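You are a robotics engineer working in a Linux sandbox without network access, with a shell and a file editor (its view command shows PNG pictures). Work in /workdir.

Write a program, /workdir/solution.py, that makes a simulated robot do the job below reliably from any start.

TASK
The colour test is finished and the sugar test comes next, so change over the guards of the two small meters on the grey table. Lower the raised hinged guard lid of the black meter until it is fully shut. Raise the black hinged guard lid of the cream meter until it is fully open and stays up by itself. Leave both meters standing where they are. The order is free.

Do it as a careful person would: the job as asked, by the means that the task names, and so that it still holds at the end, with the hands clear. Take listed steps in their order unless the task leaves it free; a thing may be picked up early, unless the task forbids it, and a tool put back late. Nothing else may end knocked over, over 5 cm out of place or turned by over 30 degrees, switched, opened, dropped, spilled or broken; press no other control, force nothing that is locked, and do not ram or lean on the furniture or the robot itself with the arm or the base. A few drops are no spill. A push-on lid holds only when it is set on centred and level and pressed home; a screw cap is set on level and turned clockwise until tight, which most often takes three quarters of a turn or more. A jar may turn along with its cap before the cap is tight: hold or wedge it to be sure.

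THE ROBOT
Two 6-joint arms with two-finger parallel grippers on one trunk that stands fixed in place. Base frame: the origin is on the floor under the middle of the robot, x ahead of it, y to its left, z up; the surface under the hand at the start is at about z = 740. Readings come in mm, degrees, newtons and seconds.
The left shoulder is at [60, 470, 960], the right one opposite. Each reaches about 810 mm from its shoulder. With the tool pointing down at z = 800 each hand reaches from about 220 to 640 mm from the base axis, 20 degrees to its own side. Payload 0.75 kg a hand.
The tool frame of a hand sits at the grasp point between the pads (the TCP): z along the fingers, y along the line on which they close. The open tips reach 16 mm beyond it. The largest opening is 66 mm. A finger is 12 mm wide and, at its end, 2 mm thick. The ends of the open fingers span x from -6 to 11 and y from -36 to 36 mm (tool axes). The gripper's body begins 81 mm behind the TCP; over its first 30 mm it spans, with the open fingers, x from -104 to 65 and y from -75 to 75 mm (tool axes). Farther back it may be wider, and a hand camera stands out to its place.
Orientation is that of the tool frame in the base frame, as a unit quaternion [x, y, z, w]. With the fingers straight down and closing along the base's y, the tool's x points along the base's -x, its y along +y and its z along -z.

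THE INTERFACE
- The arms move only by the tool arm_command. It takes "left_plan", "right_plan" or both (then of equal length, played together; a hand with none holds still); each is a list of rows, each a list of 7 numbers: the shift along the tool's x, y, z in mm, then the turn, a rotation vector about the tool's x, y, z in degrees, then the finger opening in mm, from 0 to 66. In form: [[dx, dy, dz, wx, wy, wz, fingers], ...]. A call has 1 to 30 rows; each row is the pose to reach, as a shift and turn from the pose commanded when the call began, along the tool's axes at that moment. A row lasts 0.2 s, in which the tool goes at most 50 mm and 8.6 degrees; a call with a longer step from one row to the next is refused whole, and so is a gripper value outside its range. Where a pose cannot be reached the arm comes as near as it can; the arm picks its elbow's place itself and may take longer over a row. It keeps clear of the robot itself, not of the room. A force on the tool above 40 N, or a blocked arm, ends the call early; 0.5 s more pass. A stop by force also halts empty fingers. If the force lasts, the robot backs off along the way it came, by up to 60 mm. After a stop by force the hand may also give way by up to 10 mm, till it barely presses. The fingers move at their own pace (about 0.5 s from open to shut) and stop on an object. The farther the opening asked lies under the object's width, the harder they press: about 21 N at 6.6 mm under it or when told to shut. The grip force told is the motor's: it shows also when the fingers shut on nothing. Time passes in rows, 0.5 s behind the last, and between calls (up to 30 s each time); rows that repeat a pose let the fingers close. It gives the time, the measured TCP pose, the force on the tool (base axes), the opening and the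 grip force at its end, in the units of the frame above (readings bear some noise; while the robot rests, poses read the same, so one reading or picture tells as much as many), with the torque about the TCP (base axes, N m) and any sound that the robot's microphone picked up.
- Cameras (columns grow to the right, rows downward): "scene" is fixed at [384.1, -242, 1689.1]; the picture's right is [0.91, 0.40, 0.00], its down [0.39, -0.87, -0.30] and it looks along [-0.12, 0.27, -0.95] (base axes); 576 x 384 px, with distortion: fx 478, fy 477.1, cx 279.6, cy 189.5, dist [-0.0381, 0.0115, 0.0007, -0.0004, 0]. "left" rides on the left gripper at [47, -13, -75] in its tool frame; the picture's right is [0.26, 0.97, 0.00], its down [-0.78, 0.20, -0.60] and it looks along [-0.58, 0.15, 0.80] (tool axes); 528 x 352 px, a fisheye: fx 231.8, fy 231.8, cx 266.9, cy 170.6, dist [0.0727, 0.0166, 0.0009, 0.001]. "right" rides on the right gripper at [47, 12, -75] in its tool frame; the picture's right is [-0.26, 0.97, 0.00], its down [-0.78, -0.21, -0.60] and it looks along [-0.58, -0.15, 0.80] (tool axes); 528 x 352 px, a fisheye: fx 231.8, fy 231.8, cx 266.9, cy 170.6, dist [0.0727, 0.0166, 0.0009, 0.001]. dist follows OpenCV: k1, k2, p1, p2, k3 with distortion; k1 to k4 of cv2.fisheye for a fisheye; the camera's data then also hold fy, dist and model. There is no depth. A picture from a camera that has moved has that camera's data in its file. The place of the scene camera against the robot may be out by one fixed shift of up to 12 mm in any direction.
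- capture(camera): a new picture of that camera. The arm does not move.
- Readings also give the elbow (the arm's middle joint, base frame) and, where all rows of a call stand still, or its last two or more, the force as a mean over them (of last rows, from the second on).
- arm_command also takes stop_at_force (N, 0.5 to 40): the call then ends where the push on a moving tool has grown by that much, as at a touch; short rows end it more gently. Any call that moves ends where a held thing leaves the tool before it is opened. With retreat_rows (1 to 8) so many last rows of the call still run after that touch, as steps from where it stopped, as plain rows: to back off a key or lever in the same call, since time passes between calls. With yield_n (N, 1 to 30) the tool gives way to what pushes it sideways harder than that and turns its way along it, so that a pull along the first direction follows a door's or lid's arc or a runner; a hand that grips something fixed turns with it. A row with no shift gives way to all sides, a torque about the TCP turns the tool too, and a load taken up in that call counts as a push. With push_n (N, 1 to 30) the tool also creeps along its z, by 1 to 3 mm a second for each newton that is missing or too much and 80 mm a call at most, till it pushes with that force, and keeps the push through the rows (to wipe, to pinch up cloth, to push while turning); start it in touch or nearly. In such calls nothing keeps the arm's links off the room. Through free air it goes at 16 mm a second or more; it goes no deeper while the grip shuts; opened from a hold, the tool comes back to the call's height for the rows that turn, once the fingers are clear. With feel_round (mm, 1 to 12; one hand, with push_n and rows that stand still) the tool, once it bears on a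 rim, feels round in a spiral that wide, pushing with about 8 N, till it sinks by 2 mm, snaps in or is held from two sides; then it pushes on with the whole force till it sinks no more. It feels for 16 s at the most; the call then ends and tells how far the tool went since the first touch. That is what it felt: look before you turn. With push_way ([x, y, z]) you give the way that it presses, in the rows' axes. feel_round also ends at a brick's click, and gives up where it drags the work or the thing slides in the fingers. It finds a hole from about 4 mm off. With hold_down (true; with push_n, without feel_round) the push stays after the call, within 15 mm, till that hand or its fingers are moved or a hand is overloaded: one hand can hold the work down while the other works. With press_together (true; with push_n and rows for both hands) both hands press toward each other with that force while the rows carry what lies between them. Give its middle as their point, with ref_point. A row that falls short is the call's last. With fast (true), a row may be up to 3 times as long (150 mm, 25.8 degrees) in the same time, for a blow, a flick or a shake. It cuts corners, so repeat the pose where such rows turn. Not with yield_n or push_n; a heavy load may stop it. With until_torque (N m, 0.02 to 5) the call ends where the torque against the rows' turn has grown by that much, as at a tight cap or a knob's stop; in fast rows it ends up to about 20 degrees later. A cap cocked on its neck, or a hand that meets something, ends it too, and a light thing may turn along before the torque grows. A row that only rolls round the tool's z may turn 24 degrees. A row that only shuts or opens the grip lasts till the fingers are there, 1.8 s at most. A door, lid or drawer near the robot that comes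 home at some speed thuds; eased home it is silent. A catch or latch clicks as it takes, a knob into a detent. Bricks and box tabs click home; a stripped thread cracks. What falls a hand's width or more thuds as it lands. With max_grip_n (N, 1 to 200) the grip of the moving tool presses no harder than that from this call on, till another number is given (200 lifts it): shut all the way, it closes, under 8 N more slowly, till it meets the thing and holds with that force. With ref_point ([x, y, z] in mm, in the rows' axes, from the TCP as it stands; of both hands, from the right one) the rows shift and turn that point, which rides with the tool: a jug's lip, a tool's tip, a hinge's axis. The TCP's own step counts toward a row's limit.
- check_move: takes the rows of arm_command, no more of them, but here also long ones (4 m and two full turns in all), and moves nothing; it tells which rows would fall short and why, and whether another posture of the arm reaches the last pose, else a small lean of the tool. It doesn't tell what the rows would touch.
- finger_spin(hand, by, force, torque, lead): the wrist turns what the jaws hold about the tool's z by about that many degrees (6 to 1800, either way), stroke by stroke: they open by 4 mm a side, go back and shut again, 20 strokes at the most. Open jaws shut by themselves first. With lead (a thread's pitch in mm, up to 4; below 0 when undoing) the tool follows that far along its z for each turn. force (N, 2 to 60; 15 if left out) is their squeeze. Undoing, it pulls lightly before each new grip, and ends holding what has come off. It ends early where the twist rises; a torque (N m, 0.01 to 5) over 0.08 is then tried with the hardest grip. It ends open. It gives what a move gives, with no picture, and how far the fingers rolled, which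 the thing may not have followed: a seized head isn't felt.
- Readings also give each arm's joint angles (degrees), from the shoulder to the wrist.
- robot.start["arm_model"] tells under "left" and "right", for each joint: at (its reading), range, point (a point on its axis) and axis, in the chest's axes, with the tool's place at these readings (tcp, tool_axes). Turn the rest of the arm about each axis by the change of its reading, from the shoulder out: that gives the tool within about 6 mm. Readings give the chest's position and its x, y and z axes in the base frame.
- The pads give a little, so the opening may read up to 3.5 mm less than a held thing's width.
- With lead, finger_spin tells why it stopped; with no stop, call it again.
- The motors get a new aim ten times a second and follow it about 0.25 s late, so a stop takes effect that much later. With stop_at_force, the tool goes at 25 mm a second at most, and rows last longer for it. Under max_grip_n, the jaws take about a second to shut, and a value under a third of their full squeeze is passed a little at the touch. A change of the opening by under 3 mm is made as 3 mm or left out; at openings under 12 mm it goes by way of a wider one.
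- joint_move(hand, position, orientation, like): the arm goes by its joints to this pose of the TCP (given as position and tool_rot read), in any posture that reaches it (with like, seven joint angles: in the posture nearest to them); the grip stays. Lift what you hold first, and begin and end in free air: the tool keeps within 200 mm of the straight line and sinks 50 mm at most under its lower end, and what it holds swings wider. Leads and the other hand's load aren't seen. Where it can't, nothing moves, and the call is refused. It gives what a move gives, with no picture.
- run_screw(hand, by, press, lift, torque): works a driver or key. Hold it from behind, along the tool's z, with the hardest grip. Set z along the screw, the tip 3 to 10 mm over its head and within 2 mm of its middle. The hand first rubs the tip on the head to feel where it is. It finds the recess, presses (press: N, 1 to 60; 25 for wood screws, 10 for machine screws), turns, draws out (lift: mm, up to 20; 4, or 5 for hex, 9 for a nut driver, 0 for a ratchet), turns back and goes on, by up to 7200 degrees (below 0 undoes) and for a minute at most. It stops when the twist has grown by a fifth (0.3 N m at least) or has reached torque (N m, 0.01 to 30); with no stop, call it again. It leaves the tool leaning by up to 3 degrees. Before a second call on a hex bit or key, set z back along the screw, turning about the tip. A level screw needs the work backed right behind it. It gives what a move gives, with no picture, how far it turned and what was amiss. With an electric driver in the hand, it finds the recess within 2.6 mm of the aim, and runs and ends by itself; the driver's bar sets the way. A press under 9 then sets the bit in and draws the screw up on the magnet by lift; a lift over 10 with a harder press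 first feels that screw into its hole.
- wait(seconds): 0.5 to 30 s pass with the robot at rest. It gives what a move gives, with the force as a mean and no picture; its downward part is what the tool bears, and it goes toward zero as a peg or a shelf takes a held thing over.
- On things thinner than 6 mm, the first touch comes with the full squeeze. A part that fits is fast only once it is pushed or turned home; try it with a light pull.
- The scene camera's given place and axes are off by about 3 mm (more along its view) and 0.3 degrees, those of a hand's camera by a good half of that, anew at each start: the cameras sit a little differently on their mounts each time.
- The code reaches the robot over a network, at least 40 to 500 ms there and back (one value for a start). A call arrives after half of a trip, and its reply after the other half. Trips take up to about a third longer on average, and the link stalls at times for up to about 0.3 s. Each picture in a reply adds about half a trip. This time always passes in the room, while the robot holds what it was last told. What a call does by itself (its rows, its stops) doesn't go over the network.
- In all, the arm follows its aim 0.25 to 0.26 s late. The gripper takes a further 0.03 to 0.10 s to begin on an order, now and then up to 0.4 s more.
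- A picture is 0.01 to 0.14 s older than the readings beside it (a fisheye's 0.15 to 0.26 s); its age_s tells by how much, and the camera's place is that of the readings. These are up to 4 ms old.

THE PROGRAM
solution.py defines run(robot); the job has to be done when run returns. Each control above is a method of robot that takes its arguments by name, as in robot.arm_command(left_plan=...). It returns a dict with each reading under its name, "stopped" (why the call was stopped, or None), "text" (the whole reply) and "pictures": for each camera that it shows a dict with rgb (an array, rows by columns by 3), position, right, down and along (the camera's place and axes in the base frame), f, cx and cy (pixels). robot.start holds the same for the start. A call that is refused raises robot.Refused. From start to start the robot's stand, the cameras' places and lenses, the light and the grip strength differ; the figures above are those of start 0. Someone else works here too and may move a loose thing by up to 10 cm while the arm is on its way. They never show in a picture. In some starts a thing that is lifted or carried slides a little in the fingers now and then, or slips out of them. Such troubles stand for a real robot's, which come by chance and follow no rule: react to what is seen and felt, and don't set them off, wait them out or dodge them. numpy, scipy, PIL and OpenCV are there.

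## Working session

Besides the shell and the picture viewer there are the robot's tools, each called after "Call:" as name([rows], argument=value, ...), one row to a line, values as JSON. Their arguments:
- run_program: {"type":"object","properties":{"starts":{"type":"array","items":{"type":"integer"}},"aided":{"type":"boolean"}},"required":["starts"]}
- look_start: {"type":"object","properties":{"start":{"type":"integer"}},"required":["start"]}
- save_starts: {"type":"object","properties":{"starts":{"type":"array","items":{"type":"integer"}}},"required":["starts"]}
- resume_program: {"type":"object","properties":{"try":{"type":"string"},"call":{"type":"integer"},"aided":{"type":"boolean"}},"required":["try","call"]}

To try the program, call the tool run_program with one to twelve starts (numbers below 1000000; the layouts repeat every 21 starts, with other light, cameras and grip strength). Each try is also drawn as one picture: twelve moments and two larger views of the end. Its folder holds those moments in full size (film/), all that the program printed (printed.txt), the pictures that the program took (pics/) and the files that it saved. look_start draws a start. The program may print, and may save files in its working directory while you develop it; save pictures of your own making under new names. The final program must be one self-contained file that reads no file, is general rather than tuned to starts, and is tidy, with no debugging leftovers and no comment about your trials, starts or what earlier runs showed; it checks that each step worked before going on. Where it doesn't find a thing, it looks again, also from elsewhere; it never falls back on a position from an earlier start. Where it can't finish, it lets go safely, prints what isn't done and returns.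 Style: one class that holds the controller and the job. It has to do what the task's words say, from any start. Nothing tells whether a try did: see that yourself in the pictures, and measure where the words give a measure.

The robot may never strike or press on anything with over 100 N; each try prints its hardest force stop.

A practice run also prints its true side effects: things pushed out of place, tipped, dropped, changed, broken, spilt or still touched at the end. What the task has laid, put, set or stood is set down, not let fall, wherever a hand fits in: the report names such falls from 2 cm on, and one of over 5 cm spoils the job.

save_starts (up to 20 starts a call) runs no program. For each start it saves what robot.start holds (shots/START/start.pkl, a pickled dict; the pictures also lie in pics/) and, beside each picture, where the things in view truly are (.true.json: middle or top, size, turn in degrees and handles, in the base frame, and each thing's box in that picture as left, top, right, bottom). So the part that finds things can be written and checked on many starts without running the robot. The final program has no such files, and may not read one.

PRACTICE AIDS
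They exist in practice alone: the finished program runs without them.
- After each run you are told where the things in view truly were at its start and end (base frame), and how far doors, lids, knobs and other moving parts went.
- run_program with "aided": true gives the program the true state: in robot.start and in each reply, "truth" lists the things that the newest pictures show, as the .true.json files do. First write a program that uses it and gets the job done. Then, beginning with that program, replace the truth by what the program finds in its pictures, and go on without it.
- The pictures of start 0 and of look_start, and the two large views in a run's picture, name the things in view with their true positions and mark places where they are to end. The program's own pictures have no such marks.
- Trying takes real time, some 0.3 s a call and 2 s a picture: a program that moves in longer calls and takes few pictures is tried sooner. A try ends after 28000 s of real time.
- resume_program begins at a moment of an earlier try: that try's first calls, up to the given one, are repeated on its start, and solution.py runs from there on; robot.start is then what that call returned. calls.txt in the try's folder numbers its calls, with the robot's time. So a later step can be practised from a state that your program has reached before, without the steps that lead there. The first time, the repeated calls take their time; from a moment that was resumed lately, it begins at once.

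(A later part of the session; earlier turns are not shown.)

```bash
cd /workdir; ls -la . dev runs; cat dev/part1.py
```

```text
.:
total 32
drwxr-xr-x  7 agent agent 4096 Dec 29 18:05 .
drwxr-xr-x 22 root  root  4096 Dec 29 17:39 ..
drwxr-xr-x  2 agent agent 4096 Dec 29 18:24 dev
drwxr-xr-x  2 agent agent 4096 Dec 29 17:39 pics
drwxr-xr-x  6 agent agent 4096 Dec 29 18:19 runs
drwxr-xr-x 42 agent agent 4096 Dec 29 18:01 shots
-rw-r--r--  1 agent agent 2240 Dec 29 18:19 solution.py
drwxr-xr-x  3 agent agent 4096 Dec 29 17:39 start0

dev:
total 14700
drwxr-xr-x 2 agent agent    4096 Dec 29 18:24 .
drwxr-xr-x 7 agent agent    4096 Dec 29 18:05 ..
-rw-r--r-- 1 agent agent    2506 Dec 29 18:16 ba.py
-rw-r--r-- 1 agent agent    1492 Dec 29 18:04 base.py
-rw-r--r-- 1 agent agent    1819 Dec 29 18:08 bp.py
-rw-r--r-- 1 agent agent     341 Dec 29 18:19 c.txt
-rw-r--r-- 1 agent agent     855 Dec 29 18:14 fing.py
-rw-r--r-- 1 agent agent    1718 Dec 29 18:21 jl.py
-rw-r--r-- 1 agent agent 3460711 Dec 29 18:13 left.png
-rw-r--r-- 1 agent agent 3662123 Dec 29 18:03 m1.png
-rw-r--r-- 1 agent agent 3569644 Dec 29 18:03 m2.png
-rw-r--r-- 1 agent agent     573 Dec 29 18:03 mont.py
-rw-r--r-- 1 agent agent   17531 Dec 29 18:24 part1.py
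-rw-r--r-- 1 agent agent     287 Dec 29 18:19 r.txt
-rw-r--r-- 1 agent agent 3351811 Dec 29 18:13 right.png
-rw-r--r-- 1 agent agent     696 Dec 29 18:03 summ.py
-rw-r--r-- 1 agent agent     776 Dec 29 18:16 t1.py
-rw-r--r-- 1 agent agent     857 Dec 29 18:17 t2.py
-rw-r--r-- 1 agent agent     659 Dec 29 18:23 t3.py
-rw-r--r-- 1 agent agent     951 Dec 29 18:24 t4.py
-rw-r--r-- 1 agent agent    2521 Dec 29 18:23 tl.py
-rw-r--r-- 1 agent agent    2001 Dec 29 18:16 tools.py
-rw-r--r-- 1 agent agent   14478 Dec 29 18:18 vis.py
-rw-r--r-- 1 agent agent    1729 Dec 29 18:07 vis0.py
-rw-r--r-- 1 agent agent  886898 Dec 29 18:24 z.png

runs:
total 24
drwxr-xr-x 6 agent agent 4096 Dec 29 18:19 .
drwxr-xr-x 7 agent agent 4096 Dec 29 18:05 ..
drwxr-xr-x 4 agent agent 4096 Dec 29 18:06 003_start0
drwxr-xr-x 4 agent agent 4096 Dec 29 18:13 004_start0
drwxr-xr-x 4 agent agent 4096 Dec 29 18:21 005_start1
drwxr-xr-x 4 agent agent 4096 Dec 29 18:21 005_start2
"""Shuts the guard lid of the black meter and opens that of the cream meter.

Each meter is found by fitting a model of its edges to a picture, first from the scene camera and then
from the hand that will work on it.  The fingers close loosely round the lid's bow handle, like a fork,
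so that they lead the lid round its hinge without dragging the meter.  A last look measures the lid.
Lengths are in mm and angles in degrees; a pose is a 4 x 4 matrix.
"""
from types import SimpleNamespace

import cv2
import numpy as np
from scipy.spatial.transform import Rotation

TABLE_Z = 740.0

# Materials, and how they look beside the grey table: log brightness, yellowness, greenness.
GREY, BLACK, HANDLE, CREAM, GLASS, GREEN, BLUE, WHITE = range(8)
LOOKS = np.array([(0, 0, 0), (-.7, 0, 0), (-1.05, 0, 0), (.35, .5, .1), (.45, .1, .25), (-.1, .3, 1.0),
                  (-.3, -1.5, 0), (.5, 0, 0)])

# Corners of a finger's wedge and of its root in the tool frame; y counts outward from the pad.
FINGER = [[(10, -1, 19), (10, 3, 19), (-8, -1, 19), (-8, 3, 19), (23, 2, -38), (23, 24, -38), (-26, 3, -60)],
          [(23, 2, -38), (23, 24, -38), (30, 3, -50), (30, 27, -50), (30, 3, -60), (30, 29, -60),
           (23, 3, -74), (23, 45, -74), (-26, 3, -60), (-26, 45, -60)]]


# ---------------------------------------------------------------- geometry

def unit(v):
    return v / (np.linalg.norm(v, axis=-1, keepdims=True) + 1e-12)


def rigid(rotation=np.eye(3), shift=(0, 0, 0)):
    pose = np.eye(4)
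    pose[:3, :3], pose[:3, 3] = rotation, shift
    return pose


def turn(axis, angle):
    return Rotation.from_euler(axis, angle, degrees=True).as_matrix()


def apply(pose, points):
    return np.asarray(points, float) @ pose[:3, :3].T + pose[:3, 3]


def moved(pose, step):
    """The pose after a shift and a turn about its own origin, both given in the outer frame."""
    return rigid(Rotation.from_rotvec(step[3:6], degrees=True).as_matrix() @ pose[:3, :3], pose[:3, 3] + step[:3])


def step_between(a, b):
    """The step that `moved` needs to get from pose a to pose b."""
    return np.r_[b[:3, 3] - a[:3, 3], Rotation.from_matrix(b[:3, :3] @ a[:3, :3].T).as_rotvec(degrees=True)]


def yaw_of(pose):
    return np.degrees(np.arctan2(pose[1, 0] - pose[0, 1], pose[0, 0] + pose[1, 1]))


# ---------------------------------------------------------------- models of the meters
# A meter's frame lies on the table under the middle of its body: x to its back, y along the hinge, z up.
# A part is a pair: solids, which hide things and give them their look, and short pieces of edge.

def line(a, b, radius=0.0):
    a, b = np.array(a, float), np.array(b, float)
    count = max(1, round(np.linalg.norm(b - a) / 18))
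    points = np.linspace(a, b, 5 * count + 2)[1:-1].reshape(count, 5, 3)
    return [(piece, np.tile(unit(b - a), (5, 1)), radius) for piece in points]


def box(low, high, look):
    corners = np.array([low, high], float)
    pieces = []
    for axis in range(3):
        for sides in np.ndindex(2, 2):
            pieces += line(*(corners[np.insert(sides, axis, end), range(3)] for end in (0, 1)))
    return [('box', corners, 0, look)], pieces


def plate(x0, x1, y0, y1, z, look):
    corners = [(x0, y0, z), (x1, y0, z), (x1, y1, z), (x0, y1, z)]
    return box((x0, y0, z - .1), corners[2], look)[0], [p for k in range(4) for p in line(corners[k - 1], corners[k])]


def disc(centre, radius, look):
    phases = np.linspace(0, 2 * np.pi, 30, endpoint=False).reshape(6, 5)
    pieces = [(centre + radius * np.c_[np.cos(a), np.sin(a), 0 * a], np.c_[-np.sin(a), np.cos(a), 0 * a], 0.0)
              for a in phases]
    return [('disc', np.array(centre, float), radius, look)], pieces


def tube(a, b, radius, look):
    return [('tube', np.array([a, b], float), radius, look)], line(a, b, radius) + line(a, b, -radius)


def guard(low, high, handle):
    """The parts of a shut lid: a hood that is open below and behind, and its bow handle."""
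    (x0, y0, z0), (x1, y1, z1), (x, y, z) = low, high, handle
    walls = [((x0, y0, z1 - 3), high), (low, (x0 + 3, y1, z1)), (low, (x1, y0 + 3, z1)), ((x0, y1 - 3, z0), high)]
    solids = [box(*wall, BLACK)[0][0] for wall in walls]
    pieces = [p for p in box(low, high, BLACK)[1] if not np.allclose(p[0][:, ::2], (x1, z0))]
    posts = [tube((x, y + side, z1), (x, y + side, z - 10), 4.8, HANDLE) for side in (-34.5, 34.5)]
    return [(solids, pieces), tube((x, y - 25, z), (x, y + 25, z), 4.8, HANDLE), *posts]


def meter_model(name, body, hood, handle, hinge, button, full):
    """full: the lid's angle at its open stop.  button: the middle of the green button's top."""
    parts = [(part, False) for part in body] + [(part, True) for part in guard(*hood, handle)]
    pieces = [(*piece, on_lid) for part, on_lid in parts for piece in part[1]]
    points, tangents, radii, on_lid = map(np.array, zip(*pieces))
    return SimpleNamespace(name=name, hood=np.array(hood), handle=np.array(handle, float), hinge=np.array(hinge, float),
                           button=np.array(button, float), full=full, points=points, tangents=tangents, radii=radii,
                           on_lid=on_lid, solids=[(*solid, lid) for part, lid in parts for solid in part[0]])


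BLACK_METER = meter_model(
    'black meter',
    [box((-90, -99.5, 8), (90, 99.5, 50), BLACK), plate(47, 72, -88, -12, 51, GLASS),
     disc((-55, -50, 53.5), 14.3, WHITE), disc((-55, -50, 56), 10.6, GREEN),
     tube((110, -88, 22), (110, 8, 22), 21.4, GREY), box((-19, 31.5, 50), (18, 68.5, 67), BLACK),
     box((41, 16, 50), (55, 84, 108), BLACK)],
    hood=((-40.6, 16, 51.5), (37.5, 84, 110.7)), handle=(-25.2, 50, 143.1), hinge=(41, 50, 110),
    button=(-55, -50, 56), full=115)
CREAM_METER = meter_model(
    'cream meter',
    [box((-94.6, -100, 18), (94.6, 100, 45), CREAM), plate(-17, 37, -77, -23, 45.5, BLACK),
     plate(48.5, 81, -91.5, -8.3, 45.5, BLACK), plate(53.2, 76.3, -86.8, -13, 46, GLASS),
     disc((-52, -75, 50), 11, GREEN), disc((-52, -25, 50), 11, BLUE), box((46.4, 11, 45), (59, 89, 85), BLACK)],
    hood=((-47, 10.7, 47), (45.4, 89.3, 88)), handle=(-30, 50, 121), hinge=(46, 50, 87),
    button=(-52, -75, 50), full=110)


def lid_pose(model, angle):
    rotation = turn('y', angle)
    return rigid(rotation, model.hinge - rotation @ model.hinge)


def trace(model, angle, eye, points):
    """Distance and material of the first thing met on the way from the eye through each point."""
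    depth, looks = np.full(len(points), np.inf), np.full(len(points), GREY)
    back = np.linalg.inv(lid_pose(model, angle))
    rays = unit(points - eye)
    frames = {False: (eye, rays + 1e-9), True: (apply(back, eye), rays @ back[:3, :3].T + 1e-9)}
    for kind, place, radius, look, on_lid in model.solids:
        origin, ways = frames[on_lid]
        if kind == 'box':
            near, far = (place[:, :, None] - origin[:, None]) / ways.T
            t = np.minimum(near, far).max(0)
            hit = t <= np.maximum(near, far).min(0)
        elif kind == 'disc':
            t = (place[2] - origin[2]) / ways[:, 2]
            hit = np.linalg.norm(origin + t[:, None] * ways - place, axis=1) < radius
        else:
            length = np.linalg.norm(place[1] - place[0])
            axis, offset = (place[1] - place[0]) / length, place[0] - origin
            across, beside = ways - np.outer(ways @ axis, axis), offset - axis * (offset @ axis)
            t = across @ beside / ((across ** 2).sum(1) + 1e-9)
            along = (t[:, None] * ways - offset) @ axis
            hit = (np.linalg.norm(t[:, None] * across - beside, axis=1) < radius) & (along > 0) & (along < length)
        hit &= (t > 0) & (t < depth)
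        depth[hit], looks[hit] = t[hit], look
    return depth, looks


# ---------------------------------------------------------------- pictures

def make_view(picture, tool=None, opening=0.0):
    """A picture made ready for fitting.  For a hand's camera, the fingers and the lens's rim are masked."""
    u, _, vt = np.linalg.svd(np.c_[picture['right'], picture['down'], picture['along']])
    red, green, blue = cv2.split(cv2.GaussianBlur(np.log(picture['rgb'].astype(np.float32) + 12), (0, 0), .7))
    colour = cv2.GaussianBlur(3 * np.dstack([(red + green) / 2 - blue, green - (red + blue) / 2]), (0, 0), .8)
    looks = np.dstack([(red + green + blue) / 3, colour])
    free = np.pad(np.ones(np.subtract(red.shape, 4), np.float32), 2)
    view = SimpleNamespace(lens=picture, axes=u @ vt, eye=np.array(picture['position'], float), tool=tool,
                           looks=looks, blurred=cv2.GaussianBlur(looks, (0, 0), 2), free=free)
    if tool is not None:
        rows, columns = np.indices(free.shape)
        free[np.hypot(columns - picture['cx'], rows - picture['cy']) > 1.13 * picture['f']] = 0
        for side in (-1, 1):
            for block in FINGER:
                corners = apply(tool, np.add(block, (0, opening / 2, 0)) * (1, side, 1))
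                pixels = project(view, (corners[:, None] + corners).reshape(-1, 3) / 2)
                cv2.fillConvexPoly(free, cv2.convexHull(np.round(pixels).astype(np.int32)), 0)
        view.free = cv2.erode(free, np.ones((3, 3), np.uint8))
    return view


def project(view, points):
    lens, d = view.lens, view.lens['dist']
    x, y, z = np.moveaxis((points - view.eye) @ view.axes, -1, 0)
    if lens['model'] == 'fisheye':
        radius = np.hypot(x, y) + 1e-9
        theta = np.arctan2(radius, z)
        gain = theta * np.polyval([*d[3::-1], 1], theta ** 2) / radius
        u, v = x * gain, y * gain
    else:
        x, y = x / z, y / z
        square = x * x + y * y
        gain = np.polyval([d[4], d[1], d[0], 1], square)
        u = x * gain + 2 * d[2] * x * y + d[3] * (square + 2 * x * x)
        v = y * gain + 2 * d[3] * x * y + d[2] * (square + 2 * y * y)
    return np.stack([lens['f'] * u + lens['cx'], lens['fy'] * v + lens['cy']], -1)


def sample(image, pixels):
    grid = np.clip(pixels, -9, 9999).reshape(len(pixels), -1, 2).astype(np.float32)
    return cv2.remap(image, grid, None, cv2.INTER_LINEAR).reshape(pixels.shape[:-1] + image.shape[2:])


def green_spots(view, height):
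    """Where the picture's greenest spots would lie if they were at this height."""
    local = view.blurred - cv2.GaussianBlur(view.blurred, (0, 0), 12)
    green = (local[..., 2] - .5 * np.maximum(local[..., 1], 0)) * view.free
    rows, columns = np.nonzero((green == cv2.dilate(green, np.ones((15, 15), np.uint8))) & (green > .12))
    if not len(rows):
        return []
    pixels = np.c_[columns, rows][np.argsort(-green[rows, columns])[:6]].astype(float)
    lens = view.lens
    matrix = np.array([(lens['f'], 0, lens['cx']), (0, lens['fy'], lens['cy']), (0, 0, 1)])
    undistort = cv2.fisheye.undistortPoints if lens['model'] == 'fisheye' else cv2.undistortPoints
    flat = undistort(pixels[:, None], matrix, np.array(lens['dist'], float))[:, 0]
    rays = unit(np.c_[flat, np.ones(len(flat))] @ view.axes.T)
    return [view.eye + ray * (height - view.eye[2]) / ray[2] for ray in rays if ray[2] < -.3]


def likeness(view, model, pose, angle):
    """Correlation of the picture with the look of the meter in this pose."""
    probes = np.mgrid[-126:140:9, -126:130:9, 48:49].reshape(3, -1).T.astype(float)
    pixels = project(view, apply(pose, probes))
    free = sample(view.free, pixels) > .99
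    if free.sum() < 100:
        return 0.0
    seen = sample(view.blurred, pixels[free])
    due = LOOKS[trace(model, angle, apply(np.linalg.inv(pose), view.eye), probes[free])[1]]
    return float(unit((seen - seen.mean(0)).ravel()) @ unit((due - due.mean(0)).ravel()) * free.mean() ** .25)


def match_edges(view, model, pose, angle, reach):
    """For each visible piece of edge: by how many pixels the picture's edge misses it, and how clear that is."""
    eye, lid, on_lid = apply(np.linalg.inv(pose), view.eye), lid_pose(model, angle), model.on_lid[:, None, None]
    points = np.where(on_lid, apply(lid, model.points), model.points)
    across = unit(np.cross(np.where(on_lid, model.tangents @ lid[:3, :3].T, model.tangents), points - eye))
    points = points + across * model.radii[:, None, None]
    distance = np.linalg.norm(points - eye, axis=-1)
    aside = across * distance[..., None] / view.lens['f']
    depth, looks = (v.reshape(2, -1, 5) for v in
                    trace(model, angle, eye, np.stack([points + aside, points - aside]).reshape(-1, 3)))
    pixels = project(view, apply(pose, points))
    visible = (depth.max(0) > distance - 4) & (sample(view.free, pixels) > .99)
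    keep = (visible.sum(1) >= 4) & (np.linalg.norm(pixels[:, -1] - pixels[:, 0], axis=1) > 2)
    if keep.sum() < 10:
        return None
    points, pixels = points[keep], pixels[keep]
    normals = unit(np.gradient(pixels, axis=1)[..., ::-1] * (1, -1))
    normals *= np.sign(((project(view, apply(pose, points + aside[keep])) - pixels) * normals).sum(-1))[..., None]

    # Between two materials the way the look changes is known; along a crease any change of brightness counts.
    change = (LOOKS[looks[0, keep]] - LOOKS[looks[1, keep]]).mean(1)
    known = np.linalg.norm(change, axis=1) > .3
    offsets = np.arange(-reach - 1.5, reach + 1.6, .5)
    comb = pixels[:, :, None] + normals[:, :, None] * offsets[:, None]
    profile, free = sample(view.looks, comb).mean(1), sample(view.free, comb).min(1) > .99
    slope = profile[:, 4:] - profile[:, :-4]
    response = np.where(known[:, None], np.einsum('ijk,ik->ij', slope, unit(change)), np.abs(slope[..., 0]))
    response = np.maximum(response, 0) * (free[:, 4:] & free[:, :-4])
    before, here, after, offsets = response[:, :-2], response[:, 1:-1], response[:, 2:], offsets[3:-3]
    clear = here ** 2 / (here ** 2 + np.where(known, .12, .07)[:, None] ** 2) * ((here >= before) & (here > after))
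    best = np.arange(len(clear)), np.argmax(clear * np.exp(-.5 * (offsets / reach) ** 2), axis=1)
    bend = np.minimum(before[best] - 2 * here[best] + after[best], -1e-6)
    miss = offsets[best[1]] + np.clip(.25 * (before[best] - after[best]) / bend, -.25, .25)
    return SimpleNamespace(points=points, pixels=pixels, normals=normals, miss=miss, known=known,
                           weight=clear[best] * np.where(known, 1, .5), on_lid=model.on_lid[keep])


def fit_edges(view, model, pose, angle, reaches):
    """Moves the model and its lid onto the picture's edges, searching these numbers of pixels round them in turn."""
    spread = (20, 20, 6, .4, .4, 10, 10) if view.tool is None else (20, 20, 10, 4, 4, 10, 10)
    prior, total = np.diag(np.power(spread, -2.0)), np.zeros(7)
    for reach in reaches:
        edges = match_edges(view, model, pose, angle, reach)
        if edges is None:
            return None
        slopes = []
        for step in .05 * np.eye(7):
            points = np.where(edges.on_lid[:, None, None], apply(lid_pose(model, step[6]), edges.points), edges.points)
            shift = project(view, apply(moved(pose, step), points)) - edges.pixels
            slopes.append((shift * edges.normals).sum(-1).mean(1) / .05)
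        slopes, step = np.array(slopes), np.zeros(7)
        for scale in reach * np.array([1, .6, .4, .3, .3]):
            weight = edges.weight / (1 + ((edges.miss - step @ slopes) / scale) ** 2) ** 2 / max(1, reach / 3) ** 2
            information = slopes * weight @ slopes.T + prior
            step = np.linalg.solve(information, slopes @ (weight * edges.miss) - prior @ total)
        pose, angle, total = moved(pose, step), angle + step[6], total + step
    edges = match_edges(view, model, pose, angle, 2)
    if edges is None or not edges.on_lid.any():
        return None
    met = edges.weight * np.exp(-.5 * edges.miss ** 2)
    due = np.where(edges.known, 1, .3)
    return SimpleNamespace(pose=pose, angle=angle, score=met.sum() - .3 * due.sum(), support=met.sum() / due.sum(),
                           lid_support=met[edges.on_lid].sum() / due[edges.on_lid].sum(),
                           angle_doubt=np.linalg.inv(information)[6, 6] ** .5)


def lid_score(view, model, pose, angle):
    edges = match_edges(view, model, pose, angle, 4)
    return -np.inf if edges is None else (edges.weight - .3 * np.where(edges.known, 1, .3)).sum()


def find_meter(view, model, guesses):
    """The best fit that grows from these guesses of pose and lid angle, or None if it is a poor one."""
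    guesses = sorted(guesses, key=lambda guess: -likeness(view, model, *guess))[:4]
    wide = (6, 6, 4, 4, 3, 2, 2) if view.tool is None else (14, 12, 10, 7, 5, 4, 3, 2, 2)
    fits = [fit for guess in guesses if (fit := fit_edges(view, model, *guess, wide))]
    if not fits:
        return None
    pose = max(fits, key=lambda fit: fit.score).pose
    angles = sorted(np.arange(0, model.full + 1, 2.5), key=lambda angle: -lid_score(view, model, pose, angle))
    fits += [fit for angle in angles[:5] if (fit := fit_edges(view, model, pose, angle, wide[-6:]))]
    best = max(fits, key=lambda fit: fit.score)
    return best if best.score > SCORE and best.support > SUPPORT else None


SCORE, SUPPORT = -100, 0


def guesses_anywhere(view, model):
    return [(rigid(turn('z', yaw), spot - turn('z', yaw) @ model.button), angle)
            for spot in green_spots(view, TABLE_Z + model.button[2])
            for yaw in range(-180, 180, 6) for angle in (0, model.full)]


def guesses_near(pose, angle):
    return [(moved(pose, np.array([x, y, 0, 0, 0, 0.0])), angle) for x in range(-32, 33, 8) for y in range(-32, 33, 8)]
```

```bash
cd /workdir; cat dev/base.py; echo ------; cat dev/jl.py; echo ------; cat dev/tl.py; echo ------; cat dev/t3.py; echo -----; cat dev/t4.py
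```

```text
import pickle
import numpy as np
from scipy.spatial.transform import Rotation as Rot

def pose(r,h):
    return np.array(r[h+'_position'],float), Rot.from_quat(r[h+'_tool_rot']).as_matrix()
def ori(pitch=0,lean=0,yaw=0):
    # tool x=+Y, y=+X, z=-Z ; pitch>0: points toward +x ; lean>0: points toward +y
    R0=np.array([[0,1,0],[1,0,0],[0,0,-1.]])
    return Rot.from_euler('z',yaw,degrees=True).as_matrix()@Rot.from_euler('y',-pitch,degrees=True).as_matrix()@Rot.from_euler('x',lean,degrees=True).as_matrix()@R0
class C:
    def __init__(s,robot):
        s.robot=robot; s.r=robot.start; s.log=[]
    def cmd(s,**k):
        s.r=s.robot.arm_command(**k); s.log.append(s.r); return s.r
    def goto(s,h,p,R,w=66,step=30,rstep=7,hold=1,**k):
        p0,R0=pose(s.r,h)
        d=R0.T@(np.array(p)-p0); rv=Rot.from_matrix(R0.T@R).as_rotvec(degrees=True)
        n=int(max(1,np.ceil(np.linalg.norm(d)/step),np.ceil(np.linalg.norm(rv)/rstep)))
        rows=[[*(d*i/n),*(rv*i/n),w] for i in range(1,n+1)]
        rows+= [rows[-1]]*hold
        r=s.cmd(**{h+'_plan':[[float(x) for x in q] for q in rows]},**k)
        p1,R1=pose(r,h)
        print(h,'goto',np.round(p,1),'err',np.round(p1-p,1),np.round(Rot.from_matrix(R1@R.T).as_rotvec(degrees=True),1),'F',r[h+'_force'],'J',r[h+'_joint angles'],r['stopped'],list(r['pictures']))
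        return r
    def cap(s,c):
        r=s.robot.capture(camera=c); s.log.append(r); return r
    def save(s,n='log.pkl'):
        pickle.dump(s.log,open(n,'wb'))
------
from tools import *
from base import pose
np.set_printoptions(precision=2,suppress=True,linewidth=160)
J6=[0,1,3,4,5,6]
def fk(am,q):
    T=np.eye(4); ax=[];pt=[]
    for j in J6:
        a=np.array(am['axis'][j]); p=np.array(am['point'][j],float)
        ax.append(T[:3,:3]@a); pt.append(apply(T,p))
        R=Rot.from_rotvec(a*(q[j]-am['at'][j]),degrees=True).as_matrix()
        T=T@rigid(R,p-R@p)
    tcp=apply(T,np.array(am['tcp'])); 
    J=np.array([np.r_[np.cross(a,tcp-p)*np.pi/180,a] for a,p in zip(ax,pt)]).T
    return tcp+[0,0,960],J
for run in ['005_start1','005_start2']:
    st,rec=pickle.load(open(f'runs/{run}/rec.pkl','rb'))
    for h in ['left','right']:
        am=st['arm_model'][h]; p,R=pose(st,h); q0=np.array(st[h+'_joint angles']); out=[]
        for k,r in rec:
            if h+'_plan' not in k: continue
            row=k[h+'_plan'][-1]; p=p+R@row[:3]; R=R@Rot.from_rotvec(row[3:6],degrees=True).as_matrix()
            q=np.array(r[h+'_joint angles']); t,J=fk(am,q); pm,Rm=pose(r,h)
            e=np.linalg.solve(J,np.r_[p-pm,Rot.from_matrix(R@Rm.T).as_rotvec(degrees=True)])
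            dq=(q-q0)[J6]; q0=q
            tau=J[:3].T@np.array(r[h+'_force'])*180/np.pi/1000+J[3:].T@np.array(r[h+'_ft_torque'])
            out.append(np.r_[dq,e,tau,np.linalg.norm(t-pm)])
        o=np.array(out)
        print(run,h,'fk err',o[:,-1].max())
        for j in range(6):
            u=o[:,j]>.3; d=o[:,j]<-.3; k=np.polyfit(o[:,6+j],o[:,12+j],1)
            print('  j',j,'up %.2f+-%.2f down %.2f+-%.2f'%(o[u,6+j].mean(),o[u,6+j].std(),o[d,6+j].mean(),o[d,6+j].std()),' tau fit',k,'res %.2f'%np.std(np.polyval(k,o[:,6+j])-o[:,12+j]))
for j in (1,2): print(np.array(sorted(zip(o[:,j],o[:,6+j]))).T)
------
import sys,pickle,json,glob,time,os; sys.path.insert(0,'dev')
os.environ['OMP_NUM_THREADS']='1'; os.environ['OPENBLAS_NUM_THREADS']='1'
from part1 import *
import part1
cv2.setNumThreads(1)
Rot=Rotation
np.set_printoptions(precision=1,suppress=True,linewidth=170)
MODELS={'refractometer':CREAM_METER,'colour meter':BLACK_METER}
def toolT(r,h): return rigid(Rot.from_quat(r[h+'_tool_rot']).as_matrix(),r[h+'_position'])
def tpose(things,name):
    T={t['name']:t for t in things or []}
    if name+' lid' not in T or name not in T: return None
    yaw=T[name]['yaw']+90; R=turn('z',yaw); c=np.array(T[name]['centre'],float); c[2]=740
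    if name[0]=='c': c-=R@[21,0,0]
    return rigid(R,c),T[name+' lid']['now']
def views(log):
    out=[];last=None
    for i,r in enumerate(log):
        if 'left_position' in r: last=r
        for c,p in r['pictures'].items():
            v=make_view(p) if c=='scene' else make_view(p,toolT(last,c),last[c+'_gripper_width'])
            v.cam=c; v.i=i; v.truth=r.get('truth'); v.last=last
            out.append(v)
    return out
def shot(s):
    V=views([pickle.load(open(f'shots/{s}/start.pkl','rb'))])
    th=sum((json.load(open(f'shots/{s}/pics/000_{v.cam}.true.json'))['things'] for v in V),[])
    for v in V: v.truth=th; v.i=s
    return V
def draw(v,fits,k=2,text='',crop=None,size=None):
    im=(255*(v.lens['rgb'][:,:,::-1]/255.)**0.65).astype(np.uint8)
    im[v.free<.5]=(im[v.free<.5]*[1,.85,.7]).astype(np.uint8)
    im=cv2.resize(im,None,fx=k,fy=k,interpolation=cv2.INTER_CUBIC)
    for M,f in fits:
        if f is None: continue
        m=match_edges(v,M,f.pose,f.angle,2)
        if m is None: continue
        for px,ms,w in zip(m.pixels,m.miss,m.weight):
            col=(0,255,0) if abs(ms)<.8 and w>.2 else ((0,0,255) if w>.2 else (255,0,255))
            for q in px: cv2.circle(im,tuple(np.round(((q+.5)*k-.5)*16).astype(int)),12,col,-1,cv2.LINE_AA,4)
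    if crop is not None:
        c=np.array(crop[:2]); s=crop[2]
        im=cv2.getRectSubPix(im,(int(s*k),int(s*k)),tuple(map(float,c*k)))
    if size: im=cv2.resize(im,(size,size*im.shape[0]//im.shape[1]),interpolation=cv2.INTER_AREA)
    cv2.putText(im,text,(5,18),0,0.55,(0,255,255),2)
    return im
def sheet(ims,n,name='dev/z.png'):
    h=max(i.shape[0] for i in ims);w=max(i.shape[1] for i in ims)
    ims=[cv2.copyMakeBorder(i,0,h-i.shape[0],0,w-i.shape[1],0) for i in ims]
    while len(ims)%n: ims.append(ims[0]*0)
    cv2.imwrite(name,np.vstack([np.hstack(ims[i:i+n]) for i in range(0,len(ims),n)]))
------
from tl import *
from multiprocessing import Pool
def job(s):
    out=''
    for v in shot(s):
        if v.cam!='scene': continue
        out+='%2d'%s
        for n,M in MODELS.items():
            t=time.time(); f=find_meter(v,M,guesses_anywhere(v,M)); tp=tpose(v.truth,n)
            if f is None or tp is None: out+=' | none'; continue
            out+=' | %s sc %3.0f su %.2f/%.2f d%s yaw %.1f a %.1f+-%.1f'%(n[0],f.score,f.support,f.lid_support,np.round(f.pose[:3,3]-tp[0][:3,3]).astype(int),yaw_of(f.pose),f.angle-tp[1],f.angle_doubt)
        out+=' %.1fs'%(time.time()-t)
    return out
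with Pool(2) as p:
    for o in p.imap(job,range(40)): print(o)
-----
from tl import *
from multiprocessing import Pool
def job(s):
    out=[]
    for v in shot(s):
      for n,M in MODELS.items():
        tp=tpose(v.truth,n)
        if tp is None: continue
        G=guesses_anywhere(v,M)
        ok=np.array([np.linalg.norm(q[0][:2,3]-tp[0][:2,3])<35 and abs(yaw_of(q[0]))<7 for q in G])
        if not ok.any(): continue
        a=np.array([likeness(v,M,*q) for q in G])
        def es(q,r):
            e=match_edges(v,M,*q,r)
            return 0 if e is None else (e.weight[e.known].sum()-.5*e.known.sum())/np.sqrt(max(e.known.sum(),1))
        top=np.argsort(-a)[:60]
        b=np.full(len(G),-9.); b[top]=[es(G[i],4 if v.cam=='scene' else 8) for i in top]
        rk=lambda x:int(np.argmax(ok[np.argsort(-x)]))
        out.append((s,v.cam[0],n[0],rk(a),rk(b),rk(a+b*.15),round(a[ok].max(),2)))
    return out
with Pool(2) as p: R=sum(p.map(job,range(40)),[])
print(len(R)); print([r for r in R if max(r[3:6])>0])
```

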